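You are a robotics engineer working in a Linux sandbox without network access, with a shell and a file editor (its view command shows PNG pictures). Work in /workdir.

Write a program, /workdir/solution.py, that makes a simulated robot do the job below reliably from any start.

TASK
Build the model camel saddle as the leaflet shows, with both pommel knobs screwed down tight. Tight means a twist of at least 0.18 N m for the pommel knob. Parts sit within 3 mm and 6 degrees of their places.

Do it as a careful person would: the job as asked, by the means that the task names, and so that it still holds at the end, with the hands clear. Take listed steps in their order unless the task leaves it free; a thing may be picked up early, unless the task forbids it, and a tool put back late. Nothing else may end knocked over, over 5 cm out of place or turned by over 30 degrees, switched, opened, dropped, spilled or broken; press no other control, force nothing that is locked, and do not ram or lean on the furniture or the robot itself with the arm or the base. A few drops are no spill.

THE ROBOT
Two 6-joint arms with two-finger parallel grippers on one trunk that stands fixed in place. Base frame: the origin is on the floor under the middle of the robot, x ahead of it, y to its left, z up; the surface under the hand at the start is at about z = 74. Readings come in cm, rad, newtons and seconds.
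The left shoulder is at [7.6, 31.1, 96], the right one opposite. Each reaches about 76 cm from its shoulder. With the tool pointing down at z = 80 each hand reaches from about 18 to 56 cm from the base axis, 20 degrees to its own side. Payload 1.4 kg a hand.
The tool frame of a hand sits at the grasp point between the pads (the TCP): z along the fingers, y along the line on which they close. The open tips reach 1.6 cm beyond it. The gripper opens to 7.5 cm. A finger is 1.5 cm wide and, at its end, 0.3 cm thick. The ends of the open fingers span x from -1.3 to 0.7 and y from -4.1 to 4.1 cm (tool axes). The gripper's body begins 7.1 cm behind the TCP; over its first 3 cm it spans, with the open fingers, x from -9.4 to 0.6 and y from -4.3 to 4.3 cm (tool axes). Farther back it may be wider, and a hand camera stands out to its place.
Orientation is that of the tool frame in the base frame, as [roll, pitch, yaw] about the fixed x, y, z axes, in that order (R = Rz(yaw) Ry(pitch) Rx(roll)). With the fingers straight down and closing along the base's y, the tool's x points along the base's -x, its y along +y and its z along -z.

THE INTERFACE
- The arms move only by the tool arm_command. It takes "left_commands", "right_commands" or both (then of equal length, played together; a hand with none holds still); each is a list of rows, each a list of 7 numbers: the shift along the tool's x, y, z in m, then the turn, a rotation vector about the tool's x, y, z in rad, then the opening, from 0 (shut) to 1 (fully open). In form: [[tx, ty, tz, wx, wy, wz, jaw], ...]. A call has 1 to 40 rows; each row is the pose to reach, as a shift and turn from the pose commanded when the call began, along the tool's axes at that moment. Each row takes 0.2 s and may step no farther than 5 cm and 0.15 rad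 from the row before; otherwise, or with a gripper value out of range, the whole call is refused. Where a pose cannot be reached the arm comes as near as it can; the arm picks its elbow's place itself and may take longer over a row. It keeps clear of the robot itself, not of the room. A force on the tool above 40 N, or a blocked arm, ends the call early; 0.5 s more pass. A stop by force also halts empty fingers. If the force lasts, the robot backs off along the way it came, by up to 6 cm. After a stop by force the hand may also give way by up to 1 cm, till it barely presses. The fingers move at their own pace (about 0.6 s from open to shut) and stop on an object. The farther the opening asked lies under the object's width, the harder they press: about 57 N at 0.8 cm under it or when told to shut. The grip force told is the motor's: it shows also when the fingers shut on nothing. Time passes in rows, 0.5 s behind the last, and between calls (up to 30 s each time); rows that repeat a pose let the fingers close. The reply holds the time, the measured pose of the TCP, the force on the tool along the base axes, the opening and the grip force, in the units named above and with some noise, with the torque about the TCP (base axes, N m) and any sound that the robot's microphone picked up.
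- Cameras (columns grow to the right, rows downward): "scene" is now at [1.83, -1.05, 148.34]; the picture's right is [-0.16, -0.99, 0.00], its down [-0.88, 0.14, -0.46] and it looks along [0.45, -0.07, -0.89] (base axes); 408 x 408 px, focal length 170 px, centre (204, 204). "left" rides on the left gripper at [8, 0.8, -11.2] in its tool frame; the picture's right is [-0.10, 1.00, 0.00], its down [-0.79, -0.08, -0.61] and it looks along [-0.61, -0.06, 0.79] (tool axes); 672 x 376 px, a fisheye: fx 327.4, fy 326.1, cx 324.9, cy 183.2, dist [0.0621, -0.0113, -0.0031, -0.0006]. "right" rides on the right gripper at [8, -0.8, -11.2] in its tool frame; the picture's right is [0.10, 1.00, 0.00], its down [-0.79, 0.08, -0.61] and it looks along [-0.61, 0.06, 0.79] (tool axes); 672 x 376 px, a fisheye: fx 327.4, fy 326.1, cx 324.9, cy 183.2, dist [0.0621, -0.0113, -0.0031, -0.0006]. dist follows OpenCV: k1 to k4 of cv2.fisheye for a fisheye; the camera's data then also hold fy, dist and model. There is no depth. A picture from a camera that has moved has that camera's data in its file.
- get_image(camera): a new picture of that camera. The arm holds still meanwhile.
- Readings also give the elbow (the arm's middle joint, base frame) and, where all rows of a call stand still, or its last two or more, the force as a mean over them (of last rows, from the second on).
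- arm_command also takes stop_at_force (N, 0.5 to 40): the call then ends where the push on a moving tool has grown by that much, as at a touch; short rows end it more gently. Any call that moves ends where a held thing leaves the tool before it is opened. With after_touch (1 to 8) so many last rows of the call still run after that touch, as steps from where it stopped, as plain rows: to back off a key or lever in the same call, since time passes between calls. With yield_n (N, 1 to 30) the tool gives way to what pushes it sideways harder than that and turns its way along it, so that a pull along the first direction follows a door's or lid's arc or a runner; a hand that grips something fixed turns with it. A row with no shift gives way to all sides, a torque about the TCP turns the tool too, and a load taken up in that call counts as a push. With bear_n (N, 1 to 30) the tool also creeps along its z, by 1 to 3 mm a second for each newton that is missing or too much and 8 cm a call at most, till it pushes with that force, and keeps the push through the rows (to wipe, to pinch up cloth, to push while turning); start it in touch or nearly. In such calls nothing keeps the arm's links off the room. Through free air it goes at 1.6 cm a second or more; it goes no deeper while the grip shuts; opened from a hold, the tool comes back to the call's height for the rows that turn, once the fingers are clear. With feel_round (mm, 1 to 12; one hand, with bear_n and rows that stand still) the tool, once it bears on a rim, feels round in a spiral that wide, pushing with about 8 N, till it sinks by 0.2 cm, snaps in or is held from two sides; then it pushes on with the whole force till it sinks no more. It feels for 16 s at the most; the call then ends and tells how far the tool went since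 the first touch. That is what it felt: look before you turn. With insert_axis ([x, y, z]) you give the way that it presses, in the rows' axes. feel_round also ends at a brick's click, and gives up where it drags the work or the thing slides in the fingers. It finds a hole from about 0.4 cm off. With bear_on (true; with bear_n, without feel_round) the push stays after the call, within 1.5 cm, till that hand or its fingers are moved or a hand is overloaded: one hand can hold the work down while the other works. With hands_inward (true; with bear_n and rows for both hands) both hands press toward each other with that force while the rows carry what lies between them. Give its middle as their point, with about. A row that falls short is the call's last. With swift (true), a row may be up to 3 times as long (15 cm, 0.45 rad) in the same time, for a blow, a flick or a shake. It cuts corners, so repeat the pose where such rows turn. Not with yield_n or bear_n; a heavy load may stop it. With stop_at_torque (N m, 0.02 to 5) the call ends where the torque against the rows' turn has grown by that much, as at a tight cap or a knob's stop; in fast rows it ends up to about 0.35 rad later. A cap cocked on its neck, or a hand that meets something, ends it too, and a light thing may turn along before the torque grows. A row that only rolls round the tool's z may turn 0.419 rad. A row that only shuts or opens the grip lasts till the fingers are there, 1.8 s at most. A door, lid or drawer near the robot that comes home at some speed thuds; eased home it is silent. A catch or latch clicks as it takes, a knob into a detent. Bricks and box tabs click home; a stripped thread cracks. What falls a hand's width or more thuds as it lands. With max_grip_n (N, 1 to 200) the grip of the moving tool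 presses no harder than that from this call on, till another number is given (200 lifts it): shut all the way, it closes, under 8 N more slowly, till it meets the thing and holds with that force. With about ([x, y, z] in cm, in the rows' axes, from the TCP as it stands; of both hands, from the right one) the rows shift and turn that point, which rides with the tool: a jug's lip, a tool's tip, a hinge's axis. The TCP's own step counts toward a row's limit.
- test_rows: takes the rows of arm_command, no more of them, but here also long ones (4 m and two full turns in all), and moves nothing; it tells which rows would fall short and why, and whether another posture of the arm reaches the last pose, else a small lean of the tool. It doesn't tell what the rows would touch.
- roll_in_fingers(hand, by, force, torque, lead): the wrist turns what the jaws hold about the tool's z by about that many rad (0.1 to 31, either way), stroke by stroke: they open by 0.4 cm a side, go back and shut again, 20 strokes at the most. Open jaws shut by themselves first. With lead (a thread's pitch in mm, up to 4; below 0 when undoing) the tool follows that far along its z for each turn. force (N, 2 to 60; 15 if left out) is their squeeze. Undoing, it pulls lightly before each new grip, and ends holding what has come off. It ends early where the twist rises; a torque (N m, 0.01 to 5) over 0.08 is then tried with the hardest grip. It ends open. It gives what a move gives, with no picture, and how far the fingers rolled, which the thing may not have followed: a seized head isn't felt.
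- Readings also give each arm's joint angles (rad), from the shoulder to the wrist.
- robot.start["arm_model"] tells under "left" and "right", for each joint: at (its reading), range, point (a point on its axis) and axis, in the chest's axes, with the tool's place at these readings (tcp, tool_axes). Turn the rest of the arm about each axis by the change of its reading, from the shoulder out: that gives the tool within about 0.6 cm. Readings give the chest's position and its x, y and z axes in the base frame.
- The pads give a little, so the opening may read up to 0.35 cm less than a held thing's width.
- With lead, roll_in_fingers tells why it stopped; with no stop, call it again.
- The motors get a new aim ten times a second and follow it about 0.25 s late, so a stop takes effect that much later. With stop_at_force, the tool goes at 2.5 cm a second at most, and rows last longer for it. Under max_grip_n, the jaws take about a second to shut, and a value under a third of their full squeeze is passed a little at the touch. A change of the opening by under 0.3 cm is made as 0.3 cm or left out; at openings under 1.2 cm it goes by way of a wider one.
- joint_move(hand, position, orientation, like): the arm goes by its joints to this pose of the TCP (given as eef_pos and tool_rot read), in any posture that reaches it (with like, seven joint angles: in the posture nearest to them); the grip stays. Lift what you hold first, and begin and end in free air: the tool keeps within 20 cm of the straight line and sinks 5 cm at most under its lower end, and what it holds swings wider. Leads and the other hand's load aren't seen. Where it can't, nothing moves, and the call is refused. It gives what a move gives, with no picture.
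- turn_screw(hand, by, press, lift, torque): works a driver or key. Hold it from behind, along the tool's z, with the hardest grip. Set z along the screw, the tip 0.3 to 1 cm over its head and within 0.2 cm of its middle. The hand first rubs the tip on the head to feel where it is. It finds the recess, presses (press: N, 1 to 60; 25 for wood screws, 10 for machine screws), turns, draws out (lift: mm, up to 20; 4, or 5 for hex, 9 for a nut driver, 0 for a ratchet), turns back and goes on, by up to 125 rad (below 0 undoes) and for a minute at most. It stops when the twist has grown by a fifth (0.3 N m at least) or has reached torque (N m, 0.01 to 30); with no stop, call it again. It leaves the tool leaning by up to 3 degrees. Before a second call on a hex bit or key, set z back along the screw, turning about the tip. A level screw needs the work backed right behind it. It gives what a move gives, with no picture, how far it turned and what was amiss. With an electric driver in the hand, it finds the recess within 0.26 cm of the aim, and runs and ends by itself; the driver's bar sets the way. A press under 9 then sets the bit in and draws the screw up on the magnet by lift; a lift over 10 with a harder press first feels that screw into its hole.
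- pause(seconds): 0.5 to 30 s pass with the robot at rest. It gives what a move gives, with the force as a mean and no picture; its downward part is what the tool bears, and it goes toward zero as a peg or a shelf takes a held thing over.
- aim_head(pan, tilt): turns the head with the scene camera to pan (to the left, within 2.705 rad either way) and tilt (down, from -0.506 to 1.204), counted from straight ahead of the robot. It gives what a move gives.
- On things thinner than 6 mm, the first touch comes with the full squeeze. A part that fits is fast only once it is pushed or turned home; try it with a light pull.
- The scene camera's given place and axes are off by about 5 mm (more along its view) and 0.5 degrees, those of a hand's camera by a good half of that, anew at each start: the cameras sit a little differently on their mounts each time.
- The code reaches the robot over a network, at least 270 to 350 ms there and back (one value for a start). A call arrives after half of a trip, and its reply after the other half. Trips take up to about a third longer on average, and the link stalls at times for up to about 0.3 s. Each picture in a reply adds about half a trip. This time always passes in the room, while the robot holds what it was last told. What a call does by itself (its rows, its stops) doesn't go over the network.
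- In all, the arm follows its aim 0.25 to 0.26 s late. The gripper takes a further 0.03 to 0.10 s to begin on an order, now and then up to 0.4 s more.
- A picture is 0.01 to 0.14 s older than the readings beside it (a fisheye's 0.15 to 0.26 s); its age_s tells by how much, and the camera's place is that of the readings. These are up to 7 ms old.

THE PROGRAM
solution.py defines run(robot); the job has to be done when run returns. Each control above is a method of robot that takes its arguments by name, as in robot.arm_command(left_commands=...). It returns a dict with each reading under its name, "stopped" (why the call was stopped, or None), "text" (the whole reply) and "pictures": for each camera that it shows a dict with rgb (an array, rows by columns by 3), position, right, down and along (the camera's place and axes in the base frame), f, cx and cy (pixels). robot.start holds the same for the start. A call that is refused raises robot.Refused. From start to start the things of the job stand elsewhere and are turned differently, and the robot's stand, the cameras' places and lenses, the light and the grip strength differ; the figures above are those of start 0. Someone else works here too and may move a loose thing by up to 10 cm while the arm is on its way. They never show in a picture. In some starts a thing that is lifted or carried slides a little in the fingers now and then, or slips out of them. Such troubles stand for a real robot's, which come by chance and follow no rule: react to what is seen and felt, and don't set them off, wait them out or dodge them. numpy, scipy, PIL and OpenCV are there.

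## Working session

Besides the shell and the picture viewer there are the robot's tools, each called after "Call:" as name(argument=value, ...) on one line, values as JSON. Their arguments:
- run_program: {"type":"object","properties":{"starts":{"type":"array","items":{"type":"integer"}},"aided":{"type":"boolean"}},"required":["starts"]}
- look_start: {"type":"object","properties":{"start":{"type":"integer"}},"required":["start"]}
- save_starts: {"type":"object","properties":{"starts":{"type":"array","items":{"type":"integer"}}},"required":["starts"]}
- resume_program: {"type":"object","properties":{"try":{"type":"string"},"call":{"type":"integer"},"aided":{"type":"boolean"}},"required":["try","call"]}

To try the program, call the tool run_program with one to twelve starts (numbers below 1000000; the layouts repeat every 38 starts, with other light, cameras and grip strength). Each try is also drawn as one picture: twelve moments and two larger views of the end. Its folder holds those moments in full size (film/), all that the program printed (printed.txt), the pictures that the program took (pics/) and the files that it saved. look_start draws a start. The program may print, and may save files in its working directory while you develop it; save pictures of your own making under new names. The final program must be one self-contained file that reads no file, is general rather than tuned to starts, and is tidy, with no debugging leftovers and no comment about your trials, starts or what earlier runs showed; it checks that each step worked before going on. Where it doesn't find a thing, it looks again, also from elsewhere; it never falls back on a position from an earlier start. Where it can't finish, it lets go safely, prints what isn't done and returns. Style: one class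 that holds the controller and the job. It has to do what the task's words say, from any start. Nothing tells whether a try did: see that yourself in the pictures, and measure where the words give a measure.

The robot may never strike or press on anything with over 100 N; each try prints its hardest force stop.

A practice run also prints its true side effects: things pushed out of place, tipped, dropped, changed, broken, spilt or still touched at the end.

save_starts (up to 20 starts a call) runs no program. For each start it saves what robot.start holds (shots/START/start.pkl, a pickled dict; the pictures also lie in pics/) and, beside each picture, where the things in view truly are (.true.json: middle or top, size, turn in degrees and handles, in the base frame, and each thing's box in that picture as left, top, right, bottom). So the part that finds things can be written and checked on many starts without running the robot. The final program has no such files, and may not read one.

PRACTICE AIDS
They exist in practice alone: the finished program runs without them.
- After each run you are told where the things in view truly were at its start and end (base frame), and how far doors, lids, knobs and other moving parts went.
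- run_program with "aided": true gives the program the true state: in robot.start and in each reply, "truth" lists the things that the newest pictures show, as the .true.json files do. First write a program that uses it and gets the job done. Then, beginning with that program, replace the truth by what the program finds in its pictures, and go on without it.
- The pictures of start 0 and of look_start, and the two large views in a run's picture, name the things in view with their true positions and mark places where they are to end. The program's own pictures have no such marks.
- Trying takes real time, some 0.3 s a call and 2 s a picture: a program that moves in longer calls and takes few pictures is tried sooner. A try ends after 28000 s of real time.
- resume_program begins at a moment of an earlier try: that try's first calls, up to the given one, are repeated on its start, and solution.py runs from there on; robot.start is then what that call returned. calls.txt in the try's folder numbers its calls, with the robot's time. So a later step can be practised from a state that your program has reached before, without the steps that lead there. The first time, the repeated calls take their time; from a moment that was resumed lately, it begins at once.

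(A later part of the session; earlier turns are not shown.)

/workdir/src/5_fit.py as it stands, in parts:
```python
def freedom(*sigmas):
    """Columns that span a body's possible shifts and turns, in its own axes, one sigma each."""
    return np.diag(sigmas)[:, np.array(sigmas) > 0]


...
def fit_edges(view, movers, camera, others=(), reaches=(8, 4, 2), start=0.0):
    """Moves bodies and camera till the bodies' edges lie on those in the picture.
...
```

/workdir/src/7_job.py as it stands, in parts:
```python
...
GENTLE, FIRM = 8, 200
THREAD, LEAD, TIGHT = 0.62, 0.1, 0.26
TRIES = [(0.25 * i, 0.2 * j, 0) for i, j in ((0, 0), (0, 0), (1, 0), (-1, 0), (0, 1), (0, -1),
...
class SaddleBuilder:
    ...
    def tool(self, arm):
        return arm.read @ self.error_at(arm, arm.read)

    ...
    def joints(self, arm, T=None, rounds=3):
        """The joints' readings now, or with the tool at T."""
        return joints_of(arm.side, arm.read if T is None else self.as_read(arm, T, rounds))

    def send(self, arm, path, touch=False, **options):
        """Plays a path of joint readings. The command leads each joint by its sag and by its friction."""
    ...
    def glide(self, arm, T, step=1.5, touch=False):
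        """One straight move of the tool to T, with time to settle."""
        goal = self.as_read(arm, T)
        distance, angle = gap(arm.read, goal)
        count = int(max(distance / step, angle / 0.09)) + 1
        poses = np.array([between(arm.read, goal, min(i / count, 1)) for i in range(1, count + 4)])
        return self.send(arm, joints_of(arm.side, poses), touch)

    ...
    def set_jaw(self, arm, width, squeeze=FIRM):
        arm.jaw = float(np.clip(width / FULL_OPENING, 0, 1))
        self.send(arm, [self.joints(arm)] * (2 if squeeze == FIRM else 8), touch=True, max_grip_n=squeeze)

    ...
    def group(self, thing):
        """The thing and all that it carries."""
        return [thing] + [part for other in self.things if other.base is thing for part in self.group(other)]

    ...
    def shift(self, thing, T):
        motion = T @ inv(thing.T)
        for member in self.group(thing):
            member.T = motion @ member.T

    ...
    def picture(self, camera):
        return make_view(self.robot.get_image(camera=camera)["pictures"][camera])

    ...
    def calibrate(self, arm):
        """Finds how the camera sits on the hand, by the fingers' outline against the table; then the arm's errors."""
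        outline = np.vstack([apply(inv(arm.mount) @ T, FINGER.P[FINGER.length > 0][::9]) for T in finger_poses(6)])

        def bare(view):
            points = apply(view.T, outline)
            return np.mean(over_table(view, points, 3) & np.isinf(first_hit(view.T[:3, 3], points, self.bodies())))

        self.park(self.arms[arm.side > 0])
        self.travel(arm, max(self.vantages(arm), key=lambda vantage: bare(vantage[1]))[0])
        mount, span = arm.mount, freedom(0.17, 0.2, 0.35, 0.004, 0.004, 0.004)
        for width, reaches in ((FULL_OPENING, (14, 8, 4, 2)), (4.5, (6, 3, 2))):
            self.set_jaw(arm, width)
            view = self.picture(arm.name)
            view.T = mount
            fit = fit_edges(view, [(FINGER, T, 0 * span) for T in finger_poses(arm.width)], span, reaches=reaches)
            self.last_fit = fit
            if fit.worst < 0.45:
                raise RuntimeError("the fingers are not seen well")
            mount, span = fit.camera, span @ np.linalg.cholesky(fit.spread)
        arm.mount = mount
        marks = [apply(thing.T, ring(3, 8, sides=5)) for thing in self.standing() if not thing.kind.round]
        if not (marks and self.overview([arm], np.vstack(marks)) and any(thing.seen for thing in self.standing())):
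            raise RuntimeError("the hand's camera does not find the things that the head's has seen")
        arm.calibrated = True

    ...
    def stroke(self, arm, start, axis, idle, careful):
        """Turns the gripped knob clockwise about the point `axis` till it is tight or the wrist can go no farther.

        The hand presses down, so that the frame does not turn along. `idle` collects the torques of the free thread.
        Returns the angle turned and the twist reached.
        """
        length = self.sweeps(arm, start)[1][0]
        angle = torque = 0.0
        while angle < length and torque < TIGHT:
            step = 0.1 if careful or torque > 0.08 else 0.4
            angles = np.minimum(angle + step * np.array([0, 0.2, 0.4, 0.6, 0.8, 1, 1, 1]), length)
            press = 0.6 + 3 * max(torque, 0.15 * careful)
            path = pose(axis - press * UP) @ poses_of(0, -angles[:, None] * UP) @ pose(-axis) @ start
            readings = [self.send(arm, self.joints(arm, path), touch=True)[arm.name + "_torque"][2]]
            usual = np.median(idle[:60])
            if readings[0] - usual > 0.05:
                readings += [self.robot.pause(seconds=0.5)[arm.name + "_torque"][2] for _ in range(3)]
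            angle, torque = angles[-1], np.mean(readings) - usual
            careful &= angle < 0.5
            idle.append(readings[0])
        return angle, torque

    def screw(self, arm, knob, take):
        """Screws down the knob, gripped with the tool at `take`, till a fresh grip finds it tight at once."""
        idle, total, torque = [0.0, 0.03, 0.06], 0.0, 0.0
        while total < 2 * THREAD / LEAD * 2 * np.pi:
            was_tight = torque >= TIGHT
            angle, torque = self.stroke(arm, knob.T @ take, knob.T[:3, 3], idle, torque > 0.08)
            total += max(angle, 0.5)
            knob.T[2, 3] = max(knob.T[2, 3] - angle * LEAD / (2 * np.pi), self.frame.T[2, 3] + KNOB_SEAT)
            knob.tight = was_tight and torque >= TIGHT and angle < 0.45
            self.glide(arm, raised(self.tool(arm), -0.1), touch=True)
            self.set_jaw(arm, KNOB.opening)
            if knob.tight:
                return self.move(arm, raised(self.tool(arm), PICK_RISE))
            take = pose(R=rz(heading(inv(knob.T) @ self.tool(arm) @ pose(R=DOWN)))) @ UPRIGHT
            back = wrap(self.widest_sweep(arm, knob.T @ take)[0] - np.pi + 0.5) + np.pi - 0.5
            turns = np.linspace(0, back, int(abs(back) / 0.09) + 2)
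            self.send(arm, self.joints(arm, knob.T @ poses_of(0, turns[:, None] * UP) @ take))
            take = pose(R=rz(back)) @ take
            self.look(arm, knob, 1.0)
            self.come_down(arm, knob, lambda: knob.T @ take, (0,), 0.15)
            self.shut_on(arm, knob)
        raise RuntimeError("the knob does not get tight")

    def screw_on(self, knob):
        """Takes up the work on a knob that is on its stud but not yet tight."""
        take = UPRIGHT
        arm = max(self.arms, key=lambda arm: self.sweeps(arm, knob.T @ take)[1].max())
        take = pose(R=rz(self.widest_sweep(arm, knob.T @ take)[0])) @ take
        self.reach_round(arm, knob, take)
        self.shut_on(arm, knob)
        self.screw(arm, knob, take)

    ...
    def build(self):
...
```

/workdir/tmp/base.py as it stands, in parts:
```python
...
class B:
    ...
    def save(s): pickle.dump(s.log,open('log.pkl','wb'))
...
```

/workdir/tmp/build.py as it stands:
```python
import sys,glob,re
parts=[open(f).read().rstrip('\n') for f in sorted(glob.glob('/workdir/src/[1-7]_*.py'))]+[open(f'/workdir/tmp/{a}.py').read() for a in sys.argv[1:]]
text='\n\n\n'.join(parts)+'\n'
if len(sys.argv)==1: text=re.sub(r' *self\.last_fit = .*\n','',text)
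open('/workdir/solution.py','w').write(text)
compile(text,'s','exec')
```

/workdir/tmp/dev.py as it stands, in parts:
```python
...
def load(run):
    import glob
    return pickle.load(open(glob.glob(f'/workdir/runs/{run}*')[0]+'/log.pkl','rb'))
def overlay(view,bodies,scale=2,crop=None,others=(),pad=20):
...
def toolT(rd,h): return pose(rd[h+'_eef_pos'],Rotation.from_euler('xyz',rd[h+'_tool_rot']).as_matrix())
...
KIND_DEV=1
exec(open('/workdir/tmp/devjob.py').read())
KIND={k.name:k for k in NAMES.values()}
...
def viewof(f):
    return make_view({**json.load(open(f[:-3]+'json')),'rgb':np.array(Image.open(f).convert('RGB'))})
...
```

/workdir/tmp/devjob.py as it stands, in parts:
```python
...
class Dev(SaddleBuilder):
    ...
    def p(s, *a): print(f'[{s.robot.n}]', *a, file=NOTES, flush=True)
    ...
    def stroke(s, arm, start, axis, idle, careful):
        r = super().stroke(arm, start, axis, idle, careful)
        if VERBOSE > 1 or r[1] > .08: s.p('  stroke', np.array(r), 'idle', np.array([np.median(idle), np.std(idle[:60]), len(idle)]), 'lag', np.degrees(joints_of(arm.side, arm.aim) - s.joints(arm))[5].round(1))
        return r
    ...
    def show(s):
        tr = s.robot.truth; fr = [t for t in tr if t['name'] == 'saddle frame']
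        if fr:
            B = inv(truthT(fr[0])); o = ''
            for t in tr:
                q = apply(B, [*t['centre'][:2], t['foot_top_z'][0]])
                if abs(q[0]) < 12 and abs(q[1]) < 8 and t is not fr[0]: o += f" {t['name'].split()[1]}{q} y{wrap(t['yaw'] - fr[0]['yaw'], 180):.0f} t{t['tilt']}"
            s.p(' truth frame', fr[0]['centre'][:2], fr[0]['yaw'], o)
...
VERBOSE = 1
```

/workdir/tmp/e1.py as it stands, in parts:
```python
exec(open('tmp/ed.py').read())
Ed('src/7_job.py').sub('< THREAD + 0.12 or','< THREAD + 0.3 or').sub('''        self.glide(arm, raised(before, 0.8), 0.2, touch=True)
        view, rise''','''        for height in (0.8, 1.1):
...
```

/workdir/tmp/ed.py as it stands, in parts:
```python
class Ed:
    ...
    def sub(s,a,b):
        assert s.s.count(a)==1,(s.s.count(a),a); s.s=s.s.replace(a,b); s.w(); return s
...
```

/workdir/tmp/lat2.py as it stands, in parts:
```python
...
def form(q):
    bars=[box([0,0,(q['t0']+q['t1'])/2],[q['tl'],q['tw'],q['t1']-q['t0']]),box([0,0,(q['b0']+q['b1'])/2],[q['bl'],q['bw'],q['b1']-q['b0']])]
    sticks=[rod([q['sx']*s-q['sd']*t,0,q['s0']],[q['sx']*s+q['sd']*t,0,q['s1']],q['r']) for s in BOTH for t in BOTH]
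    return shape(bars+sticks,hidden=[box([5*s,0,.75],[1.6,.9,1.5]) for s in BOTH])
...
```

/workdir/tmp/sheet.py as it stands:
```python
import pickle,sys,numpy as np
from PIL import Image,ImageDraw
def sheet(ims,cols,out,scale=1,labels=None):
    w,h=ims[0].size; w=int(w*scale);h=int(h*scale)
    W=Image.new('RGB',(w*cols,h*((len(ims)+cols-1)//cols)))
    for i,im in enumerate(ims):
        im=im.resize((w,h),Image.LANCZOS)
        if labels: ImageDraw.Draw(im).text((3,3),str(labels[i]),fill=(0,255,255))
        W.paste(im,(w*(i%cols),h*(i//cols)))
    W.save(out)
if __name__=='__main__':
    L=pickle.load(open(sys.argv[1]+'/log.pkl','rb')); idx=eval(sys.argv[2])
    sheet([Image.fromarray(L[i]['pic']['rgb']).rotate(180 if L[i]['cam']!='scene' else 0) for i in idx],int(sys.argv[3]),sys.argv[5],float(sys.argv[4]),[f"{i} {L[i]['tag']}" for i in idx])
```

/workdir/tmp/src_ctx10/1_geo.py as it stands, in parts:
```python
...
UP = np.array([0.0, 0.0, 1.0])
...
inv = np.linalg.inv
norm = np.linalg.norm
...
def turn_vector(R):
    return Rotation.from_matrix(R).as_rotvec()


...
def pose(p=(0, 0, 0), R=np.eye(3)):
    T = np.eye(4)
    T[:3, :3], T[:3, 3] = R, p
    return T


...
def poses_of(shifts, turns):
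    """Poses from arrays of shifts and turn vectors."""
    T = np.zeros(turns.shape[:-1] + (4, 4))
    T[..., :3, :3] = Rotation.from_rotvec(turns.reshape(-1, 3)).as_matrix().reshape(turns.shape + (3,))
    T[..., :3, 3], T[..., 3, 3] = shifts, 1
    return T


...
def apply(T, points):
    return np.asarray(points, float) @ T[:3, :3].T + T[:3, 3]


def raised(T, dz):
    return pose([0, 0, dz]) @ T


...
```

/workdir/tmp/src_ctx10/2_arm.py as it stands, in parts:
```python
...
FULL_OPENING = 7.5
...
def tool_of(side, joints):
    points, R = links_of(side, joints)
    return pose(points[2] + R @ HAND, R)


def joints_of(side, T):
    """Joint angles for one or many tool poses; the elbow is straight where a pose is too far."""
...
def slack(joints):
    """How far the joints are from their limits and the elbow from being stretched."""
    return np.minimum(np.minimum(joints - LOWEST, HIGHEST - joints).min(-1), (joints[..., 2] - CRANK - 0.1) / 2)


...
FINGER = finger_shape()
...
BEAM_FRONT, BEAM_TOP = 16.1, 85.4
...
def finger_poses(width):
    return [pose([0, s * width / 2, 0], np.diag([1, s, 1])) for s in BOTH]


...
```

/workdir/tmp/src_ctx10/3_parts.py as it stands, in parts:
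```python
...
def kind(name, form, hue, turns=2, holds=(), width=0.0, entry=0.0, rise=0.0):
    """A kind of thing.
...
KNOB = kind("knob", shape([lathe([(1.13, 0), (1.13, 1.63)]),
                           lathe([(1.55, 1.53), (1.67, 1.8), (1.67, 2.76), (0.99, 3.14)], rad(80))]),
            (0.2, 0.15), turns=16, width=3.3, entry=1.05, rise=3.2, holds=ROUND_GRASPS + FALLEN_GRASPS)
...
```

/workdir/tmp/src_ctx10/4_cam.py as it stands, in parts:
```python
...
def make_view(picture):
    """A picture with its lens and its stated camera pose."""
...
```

View /workdir/pics/c616.png

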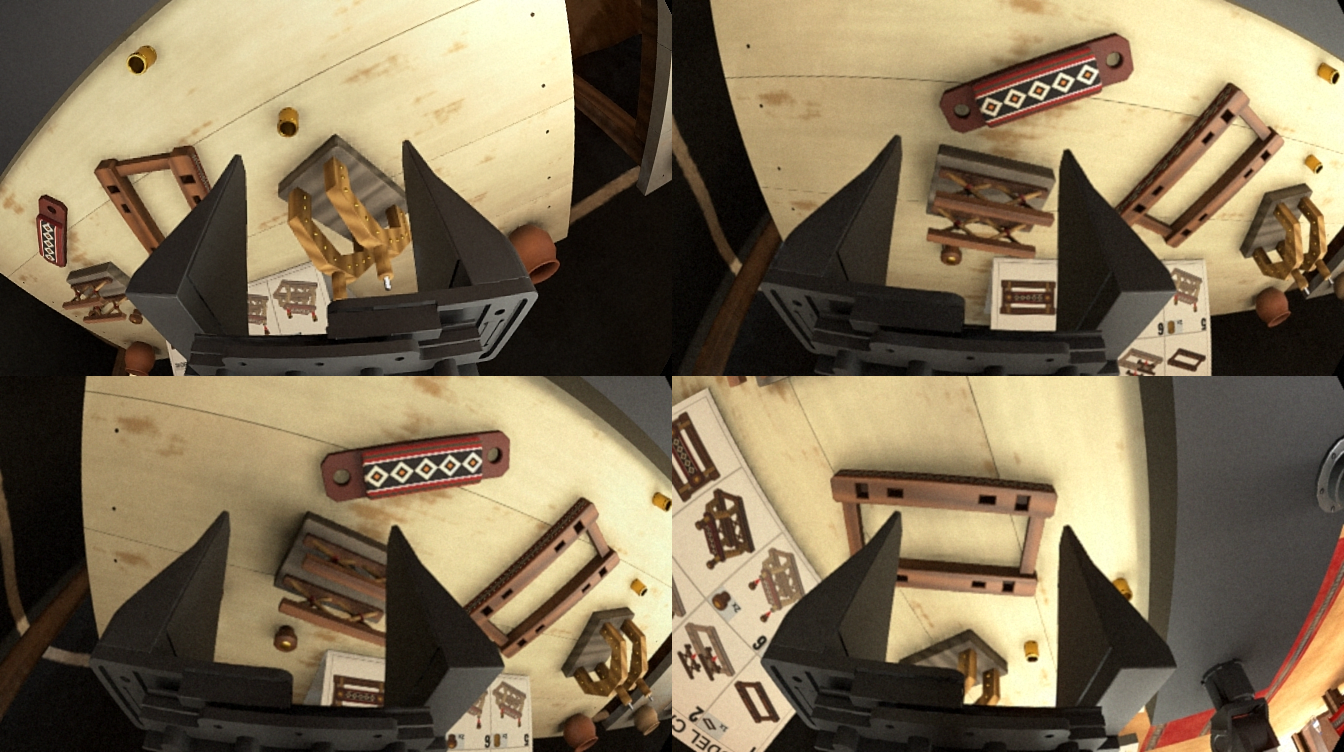

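```bash
cd /workdir && sed -n 60,90p tmp/dev.py | cut -c1-200; cat > tmp/c616.py <<'E'
exec(open('tmp/dev.py').read())
S=pickle.load(open('shots/0/start.pkl','rb'))
def mount_of(S,h): return inv(toolT(S,h))@make_view(S['pictures'][h]).T
M=mount_of(S,'right');ims=[]
span=freedom(0.17, 0.2, 0.35, 0.004, 0.004, 0.004)
for f in ('023','028','033','038','043'):
    v=viewof(f'runs/037_start616/pics/{f}_right.png');v.T=M
    for reaches in ((14,8,4,2),(28,14,8,4,2)):
        fit=fit_edges(v,[(FINGER,T,0*span) for T in finger_poses(7.49)],span,reaches=reaches)
        print(f,reaches[0],fit.state.round(1),'%.2f %.2f'%(fit.share,fit.worst))
    if f=='023':
        ims.append(overlay(v,[(FINGER,T) for T in finger_poses(7.49)],1)); v.T=fit.camera; ims.append(overlay(v,[(FINGER,T) for T in finger_poses(7.49)],1))
im=Image.new('RGB',(1344,376));im.paste(ims[0],(0,0));im.paste(ims[1],(672,0));im.save('pics/c616b.png')
print(v.focal,v.centre,v.bend,M[:3,3])
E
python3 tmp/c616.py; grep -h calib runs/03*/notes.txt | awk -F'[][]' '{split($4,a," "); for(i=1;i<=3;i++){s[i]+=a[i]^2; if(a[i]^2>m[i])m[i]=a[i]^2}; n++} END{for(i=1;i<=3;i++)print sqrt(s[i]/n), sqrt(m[i]); print n}'
```

```text
    assert len(files)>=len(P),(len(files),len(P))
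    for e,f in zip(P,files[len(files)-len(P):]): e['file']=f;assert e['cam'] in f
    return L,P
def viewof(f):
    return make_view({**json.load(open(f[:-3]+'json')),'rgb':np.array(Image.open(f).convert('RGB'))})
def alltruth(P):
    out=[]
    for e in P:
        for t in e['truth'] or []:
            if t['name'] in NAMES and not any(o['name']==t['name'] and norm(np.subtract(o['centre'],t['centre']))<1 for o in out): out.append(t)
    return out
def state_at(L,n,what=None):
    return [e for e in L if e['n']==n and 'things' in e and (what is None or e['what']==what)][-1]
def shot(folder,n,scale=1.5,raw=False,gamma=.7,box=None):
    """overlay of the believed state after the picture of call n"""
    L,P=CACHE.setdefault(folder,None) or CACHE.__setitem__(folder,pics(folder)) or CACHE[folder]
    e=[p for p in P if p['n']<=n][-1];v=viewof(e['file']);s=state_at(L,e['n'])
    if e['cam']!='scene':
        A=s['arms'][e['cam']=='right'];v.T=s['cam'] if not isinstance(s['cam'],str) else v.T;v.blind=hidden_by_hand(v,A['mount'],A['width'])
    v.rgb=(255*(v.rgb/255.)**gamma).astype(np.uint8)
    im=overlay(v,[] if raw else [(KIND[t['kind']].form,t['T']) for t in s['things']],scale)
    return im.crop([int(b*scale) for b in box]) if box else im
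CACHE={}
def grid(ims,name,cols=2):
    w,h=ims[0].size;W=Image.new('RGB',(w*cols,h*((len(ims)+cols-1)//cols)))
    for i,im in enumerate(ims): W.paste(im,(i%cols*w,i//cols*h))
    W.save(f'/workdir/pics/{name}.png')
023 14 [ 0.7  1.5  0.7 -0.5  0.4  0.2] 0.19 0.10
023 28 [ 4.2 -0.5 -0.  -0.5  1.5 -0.2] 0.93 0.92
028 14 [ 1.2  1.   0.8 -0.4  0.5  0.1] 0.19 0.09
028 28 [ 4.3 -0.5 -0.1 -0.5  1.5 -0.3] 0.91 0.89
033 14 [ 1.5  0.3  1.7 -0.6  0.7  0.5] 0.20 0.07
033 28 [ 4.3 -0.6 -0.  -0.6  1.4 -0.3] 0.88 0.85
038 14 [ 1.6  0.8  0.7 -0.3  0.6 -0. ] 0.16 0.05
038 28 [ 4.3 -0.6 -0.  -0.5  1.5 -0.3] 0.90 0.88
043 14 [ 1.2  0.8  1.1 -0.4  0.5 -0. ] 0.17 0.07
043 28 [ 4.3 -0.6 -0.  -0.5  1.4 -0.4] 0.87 0.85
[327.4 326.1] [324.9 183.2] [ 0.06 -0.01 -0.   -0.  ] [  7.97  -0.87 -11.23]
0.191892 0.58
0.177666 0.39
0.370257 1.1
106
```

View /workdir/pics/c616b.png

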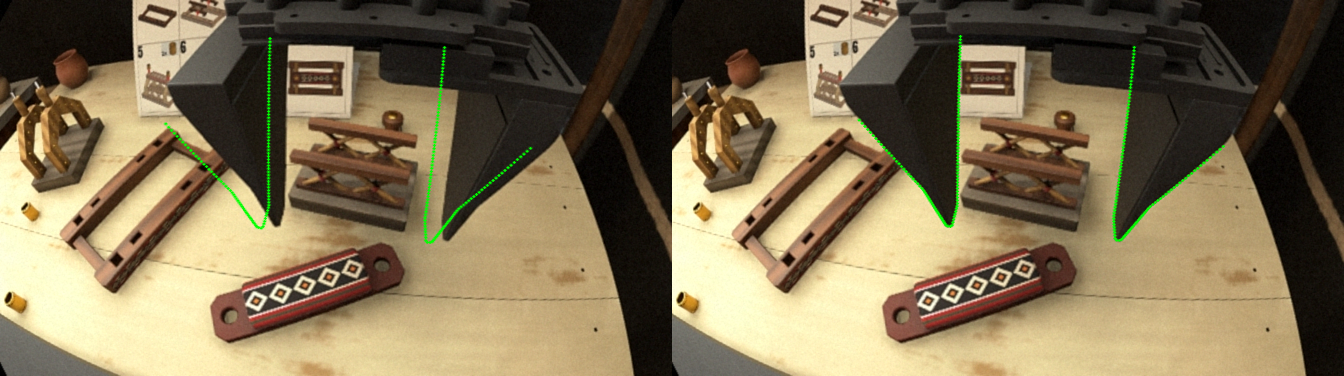

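```bash
cd /workdir && cat > tmp/stiff.py <<'E'
exec(open('tmp/dev.py').read())
def jac(side,q):
    T=tool_of(side,q)
    return np.array([np.r_[(D[:3,3]-T[:3,3])/100, turn_vector(D[:3,:3]@T[:3,:3].T)]/1e-5 for D in (tool_of(side,q+1e-5*e) for e in np.eye(6))]).T
out=[]
for d in sorted(glob.glob('runs/036_*'))[:8]:
    L=pickle.load(open(d+'/log.pkl','rb'));A=[];b=[];lat=[]
    for e in L:
        if e['what']=='send':
            s=1 if e['arm']=='left' else -1
            q=joints_of(s,e['read']);dq=joints_of(s,e['aim'])-q
            if slack(q)<.15 or abs(q[4])>1: continue
            W=inv(jac(s,q)).T[:3]
            A.append(np.c_[-W*dq,np.eye(3)[:,2:]]);b.append(e['force'])
            if e['touch'] and e['force'][2]>6 and e['read'][2,3]>92 : lat.append(np.r_[norm(e['force'][:2]),e['force'][2],(e['read']-e['aim'])[2,3]])
    A=np.vstack(A);b=np.concatenate(b);k=np.linalg.lstsq(A,b,rcond=None)[0]
    print(d[-3:],k.round(1),'res %.2f of %.2f'%(np.std(A@k-b),np.std(b)),'lat,z,over',np.mean(lat,0),np.max(lat,0))
E
python3 tmp/stiff.py
```

```text
504 [ 4.2 11.6 -5.5 32.2 -6.3  1.2  0.2] res 1.05 of 1.47 lat,z,over [1.14 6.62 0.99] [2.32 7.4  1.31]
535 [ 16.7  19.2  -9.7  33.4 -10.6   0.7   0.2] res 1.08 of 1.50 lat,z,over [1.2  6.6  1.26] [1.66 7.1  1.4 ]
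549 [11.8 11.  -9.5 35.7 -2.9 -2.9  0.4] res 1.24 of 1.69 lat,z,over [1.24 7.18 0.69] [ 1.86 11.1   1.11]
553 [ 4.9 15.  -5.6 33.7  8.9 -3.2 -0. ] res 1.12 of 1.63 lat,z,over [1.36 7.07 0.96] [ 3.21 11.1   1.43]
557 [ 0.9 11.1  2.2 26.  33.7 -8.4  0.3] res 1.37 of 1.95 lat,z,over [1.26 7.02 0.93] [ 4.6  11.6   1.53]
561 [ 6.8 13.2 -1.3 31.3 29.9 -1.   0.4] res 1.14 of 1.57 lat,z,over [1.89 6.89 0.68] [5.42 7.7  0.98]
563 [ 6.   4.3 -0.2 10.4 -8.3  1.1  0.4] res 1.30 of 1.43 lat,z,over [1.62 7.17 1.09] [2.42 8.8  1.43]
564 [23.4 12.9 -9.8 35.7 21.3 -4.9  0.3] res 1.20 of 1.61 lat,z,over [0.97 7.33 1.11] [1.57 9.4  1.43]
```

```bash
cd /workdir && python3 - <<'E'
exec(open('tmp/ed.py').read())
e=Ed('src/7_job.py')
e.sub('''        mount, span = arm.mount, freedom(0.17, 0.2, 0.35, 0.004, 0.004, 0.004)
        for width, reaches in ((FULL_OPENING, (14, 8, 4, 2)), (4.5, (6, 3, 2))):
''','''        mount, span = arm.mount, freedom(0.2, 0.2, 0.37, 0.004, 0.004, 0.004)
        for width, searches in ((FULL_OPENING, (12, 24, 40)), (4.5, (8,))):
''')
e.sub('''            fit = fit_edges(view, [(FINGER, T, 0 * span) for T in finger_poses(arm.width)], span, reaches=reaches)
''','''            fingers = [(FINGER, T, 0 * span) for T in finger_poses(arm.width)]
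            fit = max((fit_edges(view, fingers, span, reaches=(reach, reach // 2, 4, 2)) for reach in searches),
                      key=grade_of)
''')
e.sub('''        angle = torque = 0.0
        while angle < length and torque < TIGHT:
            step = 0.1 if careful or torque > 0.08 else 0.4
            angles = np.minimum(angle + step * np.array([0, 0.2, 0.4, 0.6, 0.8, 1, 1, 1]), length)
            press = 0.6 + 3 * max(torque, 0.15 * careful)
            path = pose(axis - press * UP) @ poses_of(0, -angles[:, None] * UP) @ pose(-axis) @ start
            readings = [self.send(arm, self.joints(arm, path), touch=True)[arm.name + "_torque"][2]]
''','''        angle = torque = force = press = 0.0
        while angle < length and torque < TIGHT:
            if careful or torque > 0.08:
                step, press = 0.1, np.clip(press + 0.4 * (force < HOLD_DOWN), 1.8, 3.4)
            else:
                step, press = 0.4, 0.8
            angles = np.minimum(angle + step * np.array([0, 0.2, 0.4, 0.6, 0.8, 1, 1, 1]), length)
            path = pose(axis - press * UP) @ poses_of(0, -angles[:, None] * UP) @ pose(-axis) @ start
            reply = self.send(arm, self.joints(arm, path), touch=True)
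            force, readings = reply[arm.name + "_contact_force"][2], [reply[arm.name + "_torque"][2]]
''')
e.sub('THREAD, LEAD, TIGHT = 0.62, 0.1, 0.26','THREAD, LEAD, TIGHT, HOLD_DOWN = 0.62, 0.1, 0.26, 12')
e.sub('''            self.glide(arm, raised(self.tool(arm), -0.1), touch=True)
            self.set_jaw(arm, KNOB.opening)
''','''            self.glide(arm, raised(self.tool(arm), -0.1), touch=True)
            if knob.tight:
                self.draw_clear(arm)
            self.set_jaw(arm, KNOB.opening)
''')
e.sub('''    def screw_on(self, knob):''','''    def draw_clear(self, arm):
        """Draws the saddle outward, by the gripped knob, if it has crept up to the robot's beam."""
        nearest = min(apply(part.T, part.kind.form.hull.corners)[:, 0].min() for part in self.group(self.frame)[1:])
        if nearest < BEAM_FRONT + 1:
            before = self.tool(arm)
            self.glide(arm, pose([2.5, 0, 0]) @ before, 0.3, touch=True)
            self.shift(self.frame, pose((self.tool(arm) - before)[:3, 3] * [1, 1, 0]) @ self.frame.T)
            self.frame.doubt = 1.0

    def screw_on(self, knob):''')
d=Ed('tmp/devjob.py')
d.sub("if VERBOSE > 1 or r[1] > .08: s.p('  stroke', np.array(r),","if r[1] > .08: s.p('  stroke', np.array(r), 'F', s.log[-1].get('force'),")
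E
cat > tmp/dragtest.py <<'E'
class Dev2(Dev):
    def draw_clear(s, arm):
        global BEAM_FRONT
        s.picture(arm.name); s.show(); BEAM_FRONT += 20
        try: super().draw_clear(arm)
        finally: BEAM_FRONT -= 20
        s.p('dragged', s.robot.last[arm.name + '_contact_force'], s.robot.last[arm.name + '_torque'], s.frame.T[:3, 3]); s.picture(arm.name); s.show()
def run(robot): Dev2(robot).build()
E
sed -i 's/for reaches in ((14,8,4,2),(28,14,8,4,2))/for reaches in ((12,6,4,2),(24,12,4,2),(40,20,4,2))/; s/0.17, 0.2, 0.35/0.2,0.2,0.37/' tmp/c616.py; python3 tmp/c616.py; python3 tmp/build.py devjob dragtest
```

```text
023 12 [ 0.6  1.4  0.7 -0.4  0.3  0.2] 0.19 0.10
023 24 [ 3.7 -0.5 -0.  -0.5  1.2 -0.1] 0.93 0.92
023 40 [ 3.7 -0.5 -0.  -0.5  1.2 -0.1] 0.93 0.92
028 12 [ 1.1  1.   0.8 -0.4  0.5  0.2] 0.19 0.09
028 24 [ 3.7 -0.5 -0.1 -0.5  1.1 -0.2] 0.91 0.89
028 40 [ 3.7 -0.5 -0.1 -0.5  1.1 -0.2] 0.91 0.89
033 12 [ 1.3  0.3  1.7 -0.6  0.6  0.5] 0.20 0.07
033 24 [ 3.7 -0.6 -0.  -0.5  1.1 -0.2] 0.87 0.85
033 40 [ 3.7 -0.6 -0.  -0.5  1.1 -0.2] 0.87 0.85
038 12 [ 1.5  0.7  0.7 -0.3  0.5  0. ] 0.17 0.05
038 24 [ 3.7 -0.6 -0.  -0.5  1.1 -0.2] 0.90 0.88
038 40 [ 3.7 -0.6 -0.  -0.5  1.1 -0.2] 0.90 0.88
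043 12 [ 1.1  0.7  1.3 -0.5  0.4  0.1] 0.18 0.07
043 24 [ 3.7 -0.6 -0.  -0.6  1.1 -0.2] 0.87 0.85
043 40 [ 3.7 -0.6 -0.  -0.5  1.1 -0.2] 0.88 0.85
[327.4 326.1] [324.9 183.2] [ 0.06 -0.01 -0.   -0.  ] [  7.97  -0.87 -11.23]
```

Call:
run_program(starts=[608,616,509,618,613,609], aided=true)

```text
start 608: the program ran to its end; ended at 2043 s after 963 calls; force stops 0; side effects: none; picture: runs/038_start608/film.png
truly, at the start (base frame, cm): saddle frame middle [40.3, 3.3, 75.2], turned 144.0 degrees; saddle arch middle [46.4, 27.7, 83.3], turned -88.0 degrees; side lattice middle [48.1, -23.7, 78.7], turned -93.0 degrees; pommel collar middle [31.1, 32.3, 75.5], turned 114.0 degrees; saddle arch middle [46.6, 21.3, 83.3], turned -88.0 degrees; side lattice middle [54.1, -24.0, 78.7], turned -93.0 degrees; saddle seat middle [33.0, -35.6, 75.3], turned -131.0 degrees; pommel knob middle [61.1, -29.1, 75.5], turned 164.0 degrees; pommel knob middle [37.9, -17.0, 75.5], turned -143.0 degrees; arch rack middle [46.5, 24.5, 75.3], turned -88.0 degrees; lattice rack middle [51.1, -23.8, 75.3], turned -93.0 degrees
truly, at the end (base frame, cm): saddle frame middle [29.6, 0.1, 75.2], turned -90.0 degrees; saddle arch middle [29.6, 8.9, 83.2], turned 89.0 degrees; side lattice middle [35.6, 0.0, 78.6], turned -90.0 degrees; pommel collar middle [29.6, 8.9, 88.9], turned 26.0 degrees; saddle arch middle [29.6, -8.6, 83.2], turned -90.0 degrees; side lattice middle [23.6, 0.2, 78.6], turned 90.0 degrees; pommel collar middle [29.5, -8.7, 88.9], turned -43.0 degrees; saddle seat middle [29.6, 0.1, 87.5], turned -90.0 degrees; pommel knob middle [29.6, 8.9, 91.9], turned -26.0 degrees; pommel knob middle [29.6, -8.6, 91.9], turned -22.0 degrees
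trouble: the frame is not where it was
trouble: the arm was stopped: stopped in row 5 (right hand): the held thing left the tool; the commanded pose is now the measured one
The saddle is built and both knobs are tight.

start 616: the program ran to its end; ended at 1879 s after 909 calls; force stops 0; side effects: none; picture: runs/038_start616/film.png
truly, at the start (base frame, cm): saddle frame middle [39.6, 2.9, 75.2], turned 158.0 degrees; saddle arch middle [47.0, 31.0, 83.3], turned -73.0 degrees; side lattice middle [42.2, -27.2, 78.7], turned -99.0 degrees; pommel collar middle [18.8, 17.9, 75.5], turned 37.0 degrees; saddle arch middle [48.9, 24.9, 83.3], turned -73.0 degrees; side lattice middle [48.1, -28.2, 78.7], turned -99.0 degrees; pommel collar middle [33.8, 27.1, 75.5], turned 60.0 degrees; saddle seat middle [29.9, -24.0, 75.3], turned 118.0 degrees; pommel knob middle [58.0, -32.2, 75.5], turned -157.0 degrees; pommel knob middle [52.4, -43.4, 75.5], turned 22.0 degrees; lattice rack middle [45.1, -27.7, 75.3], turned -99.0 degrees; arch rack middle [47.9, 27.9, 75.3], turned -73.0 degrees
truly, at the end (base frame, cm): saddle frame middle [34.7, 6.3, 75.2], turned 59.0 degrees; saddle arch middle [39.2, 13.9, 83.2], turned -121.0 degrees; side lattice middle [29.5, 9.3, 78.6], turned -121.0 degrees; pommel collar middle [30.3, -1.2, 88.9], turned 96.0 degrees; saddle arch middle [30.3, -1.2, 83.2], turned -121.0 degrees; side lattice middle [40.0, 3.3, 78.6], turned -121.0 degrees; pommel collar middle [39.2, 13.9, 88.9], turned -58.0 degrees; saddle seat middle [34.8, 6.4, 87.5], turned -120.0 degrees; pommel knob middle [39.2, 13.9, 91.9], turned 71.0 degrees; pommel knob middle [30.3, -1.2, 91.9], turned 108.0 degrees
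The saddle is built and both knobs are tight.

start 509: the program ran to its end; ended at 1913 s after 916 calls; force stops 0; side effects: none; picture: runs/038_start509/film.png
truly, at the start (base frame, cm): saddle frame middle [35.0, 9.3, 75.2], turned 8.0 degrees; saddle arch middle [37.0, 33.1, 83.3], turned -71.0 degrees; side lattice middle [43.1, -16.2, 78.7], turned -97.0 degrees; pommel collar middle [53.3, 23.4, 75.5], turned -122.0 degrees; saddle arch middle [39.2, 27.1, 83.3], turned -71.0 degrees; side lattice middle [49.0, -16.9, 78.7], turned -97.0 degrees; pommel collar middle [20.7, 26.5, 75.5], turned -32.0 degrees; saddle seat middle [35.5, -21.2, 75.3], turned -88.0 degrees; pommel knob middle [29.5, -38.6, 75.5], turned 16.0 degrees; pommel knob middle [22.7, -3.7, 75.5], turned 176.0 degrees; arch rack middle [38.1, 30.1, 75.3], turned -71.0 degrees; lattice rack middle [46.0, -16.5, 75.3], turned -97.0 degrees; leaflet middle [70.6, 4.9, 87.3], turned -90.0 degrees
truly, at the end (base frame, cm): saddle frame middle [37.2, 6.4, 75.2], turned 42.0 degrees; saddle arch middle [43.8, 12.2, 83.1], turned 41.0 degrees; side lattice middle [41.1, 1.9, 78.6], turned -138.0 degrees; pommel collar middle [30.6, 0.5, 88.9], turned 164.0 degrees; saddle arch middle [30.6, 0.5, 83.2], turned -139.0 degrees; side lattice middle [33.2, 10.9, 78.6], turned -138.0 degrees; pommel collar middle [43.8, 12.2, 88.9], turned -170.0 degrees; saddle seat middle [37.2, 6.4, 87.5], turned -138.0 degrees; pommel knob middle [30.6, 0.5, 91.9], turned 179.0 degrees; pommel knob middle [43.8, 12.2, 91.9], turned -70.0 degrees; arch rack middle [38.1, 30.1, 75.3], turned -71.0 degrees
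The saddle is built and both knobs are tight.

start 618: the program ran to its end; ended at 1797 s after 895 calls; force stops 0; side effects: none; picture: runs/038_start618/film.png
truly, at the start (base frame, cm): saddle frame middle [33.7, -2.3, 75.2], turned -173.0 degrees; saddle arch middle [45.1, 20.4, 83.3], turned -66.0 degrees; side lattice middle [53.0, -19.7, 78.7], turned -97.0 degrees; pommel collar middle [37.5, 34.4, 75.5], turned -153.0 degrees; saddle arch middle [47.7, 14.5, 83.3], turned -66.0 degrees; side lattice middle [58.9, -20.4, 78.7], turned -97.0 degrees; pommel collar middle [23.7, 16.3, 75.5], turned 58.0 degrees; saddle seat middle [37.6, -23.5, 75.3], turned -29.0 degrees; pommel knob middle [38.8, -35.6, 75.5], turned 38.0 degrees; pommel knob middle [65.6, -40.5, 75.5], turned 77.0 degrees; arch rack middle [46.4, 17.5, 75.3], turned -66.0 degrees; lattice rack middle [56.0, -20.0, 75.3], turned -97.0 degrees; leaflet middle [76.0, 6.0, 87.3], turned -88.0 degrees
truly, at the end (base frame, cm): saddle frame middle [29.3, 0.3, 75.2], turned -93.0 degrees; saddle arch middle [29.7, 9.1, 83.2], turned -93.0 degrees; side lattice middle [35.4, 0.0, 78.6], turned -93.0 degrees; pommel collar middle [29.0, -8.5, 88.9], turned 138.0 degrees; saddle arch middle [29.0, -8.4, 83.2], turned -93.0 degrees; side lattice middle [23.3, 0.6, 78.6], turned 87.0 degrees; pommel collar middle [29.7, 9.1, 88.9], turned -101.0 degrees; saddle seat middle [29.3, 0.3, 87.5], turned 88.0 degrees; pommel knob middle [29.0, -8.4, 91.9], turned -156.0 degrees; pommel knob middle [29.7, 9.1, 91.9], turned -88.0 degrees
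trouble: the frame is not where it was
The saddle is built and both knobs are tight.

start 613: the program ran to its end; ended at 2112 s after 1053 calls; force stops 0; side effects: none; picture: runs/038_start613/film.png
truly, at the start (base frame, cm): saddle frame middle [57.9, -3.3, 75.2], turned 56.0 degrees; saddle arch middle [77.2, 13.1, 83.3], turned -137.0 degrees; side lattice middle [39.1, -25.6, 78.7], turned -159.0 degrees; pommel collar middle [41.4, 4.5, 75.5], turned 102.0 degrees; saddle arch middle [72.5, 8.7, 83.3], turned -137.0 degrees; side lattice middle [41.3, -31.2, 78.7], turned -159.0 degrees; pommel collar middle [48.6, 20.3, 75.5], turned 137.0 degrees; saddle seat middle [25.0, -23.0, 75.3], turned 30.0 degrees; pommel knob middle [33.6, -3.6, 75.5], turned 21.0 degrees; pommel knob middle [28.4, -36.8, 75.5], turned -81.0 degrees; lattice rack middle [40.2, -28.4, 75.3], turned -159.0 degrees
truly, at the end (base frame, cm): saddle frame middle [36.5, -6.0, 75.2], turned -48.0 degrees; saddle arch middle [42.5, -12.5, 83.1], turned 132.0 degrees; side lattice middle [32.1, -10.1, 78.6], turned 133.0 degrees; pommel collar middle [42.5, -12.5, 88.9], turned 161.0 degrees; saddle arch middle [30.6, 0.5, 83.2], turned 132.0 degrees; side lattice middle [41.0, -2.0, 78.6], turned 133.0 degrees; pommel collar middle [30.6, 0.5, 88.9], turned 113.0 degrees; saddle seat middle [36.5, -6.0, 87.5], turned 133.0 degrees; pommel knob middle [30.6, 0.5, 91.9], turned 115.0 degrees; pommel knob middle [42.5, -12.5, 91.9], turned 67.0 degrees; clay pot middle [40.3, -64.4, 78.6], turned -135.0 degrees; lattice rack middle [40.2, -28.4, 75.3], turned -159.0 degrees
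trouble: the arm was stopped: stopped in row 5 (right hand): the held thing left the tool; the commanded pose is now the measured one
trouble: the hand does not get to its place
The saddle is built and both knobs are tight.

start 609: the program ran to its end; ended at 2064 s after 1044 calls; force stops 0; side effects: none; picture: runs/038_start609/film.png
truly, at the start (base frame, cm): saddle frame middle [31.5, 4.6, 75.2], turned -169.0 degrees; saddle arch middle [48.8, 35.7, 83.3], turned -79.0 degrees; side lattice middle [43.1, -20.1, 78.7], turned -94.0 degrees; pommel collar middle [49.6, 8.1, 75.5], turned 131.0 degrees; saddle arch middle [50.0, 29.4, 83.3], turned -79.0 degrees; side lattice middle [49.1, -20.6, 78.7], turned -94.0 degrees; pommel collar middle [29.4, 19.9, 75.5], turned 116.0 degrees; saddle seat middle [28.2, -22.4, 75.3], turned 110.0 degrees; pommel knob middle [47.5, -42.7, 75.5], turned -19.0 degrees; pommel knob middle [48.9, -33.1, 75.5], turned 100.0 degrees; arch rack middle [49.4, 32.6, 75.3], turned -79.0 degrees; lattice rack middle [46.1, -20.4, 75.3], turned -94.0 degrees
truly, at the end (base frame, cm): saddle frame middle [29.8, 3.2, 75.2], turned -91.0 degrees; saddle arch middle [29.8, 11.9, 83.2], turned 89.0 degrees; side lattice middle [35.8, 3.1, 78.6], turned -91.0 degrees; pommel collar middle [29.7, -5.5, 88.9], turned 85.0 degrees; saddle arch middle [29.7, -5.5, 83.2], turned -91.0 degrees; side lattice middle [23.7, 3.2, 78.6], turned -91.0 degrees; pommel collar middle [29.8, 12.0, 88.9], turned 25.0 degrees; saddle seat middle [29.7, 3.2, 87.5], turned 90.0 degrees; pommel knob middle [29.8, 11.9, 91.9], turned -25.0 degrees; pommel knob middle [29.7, -5.5, 91.9], turned -111.0 degrees
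The saddle is built and both knobs are tight.
```

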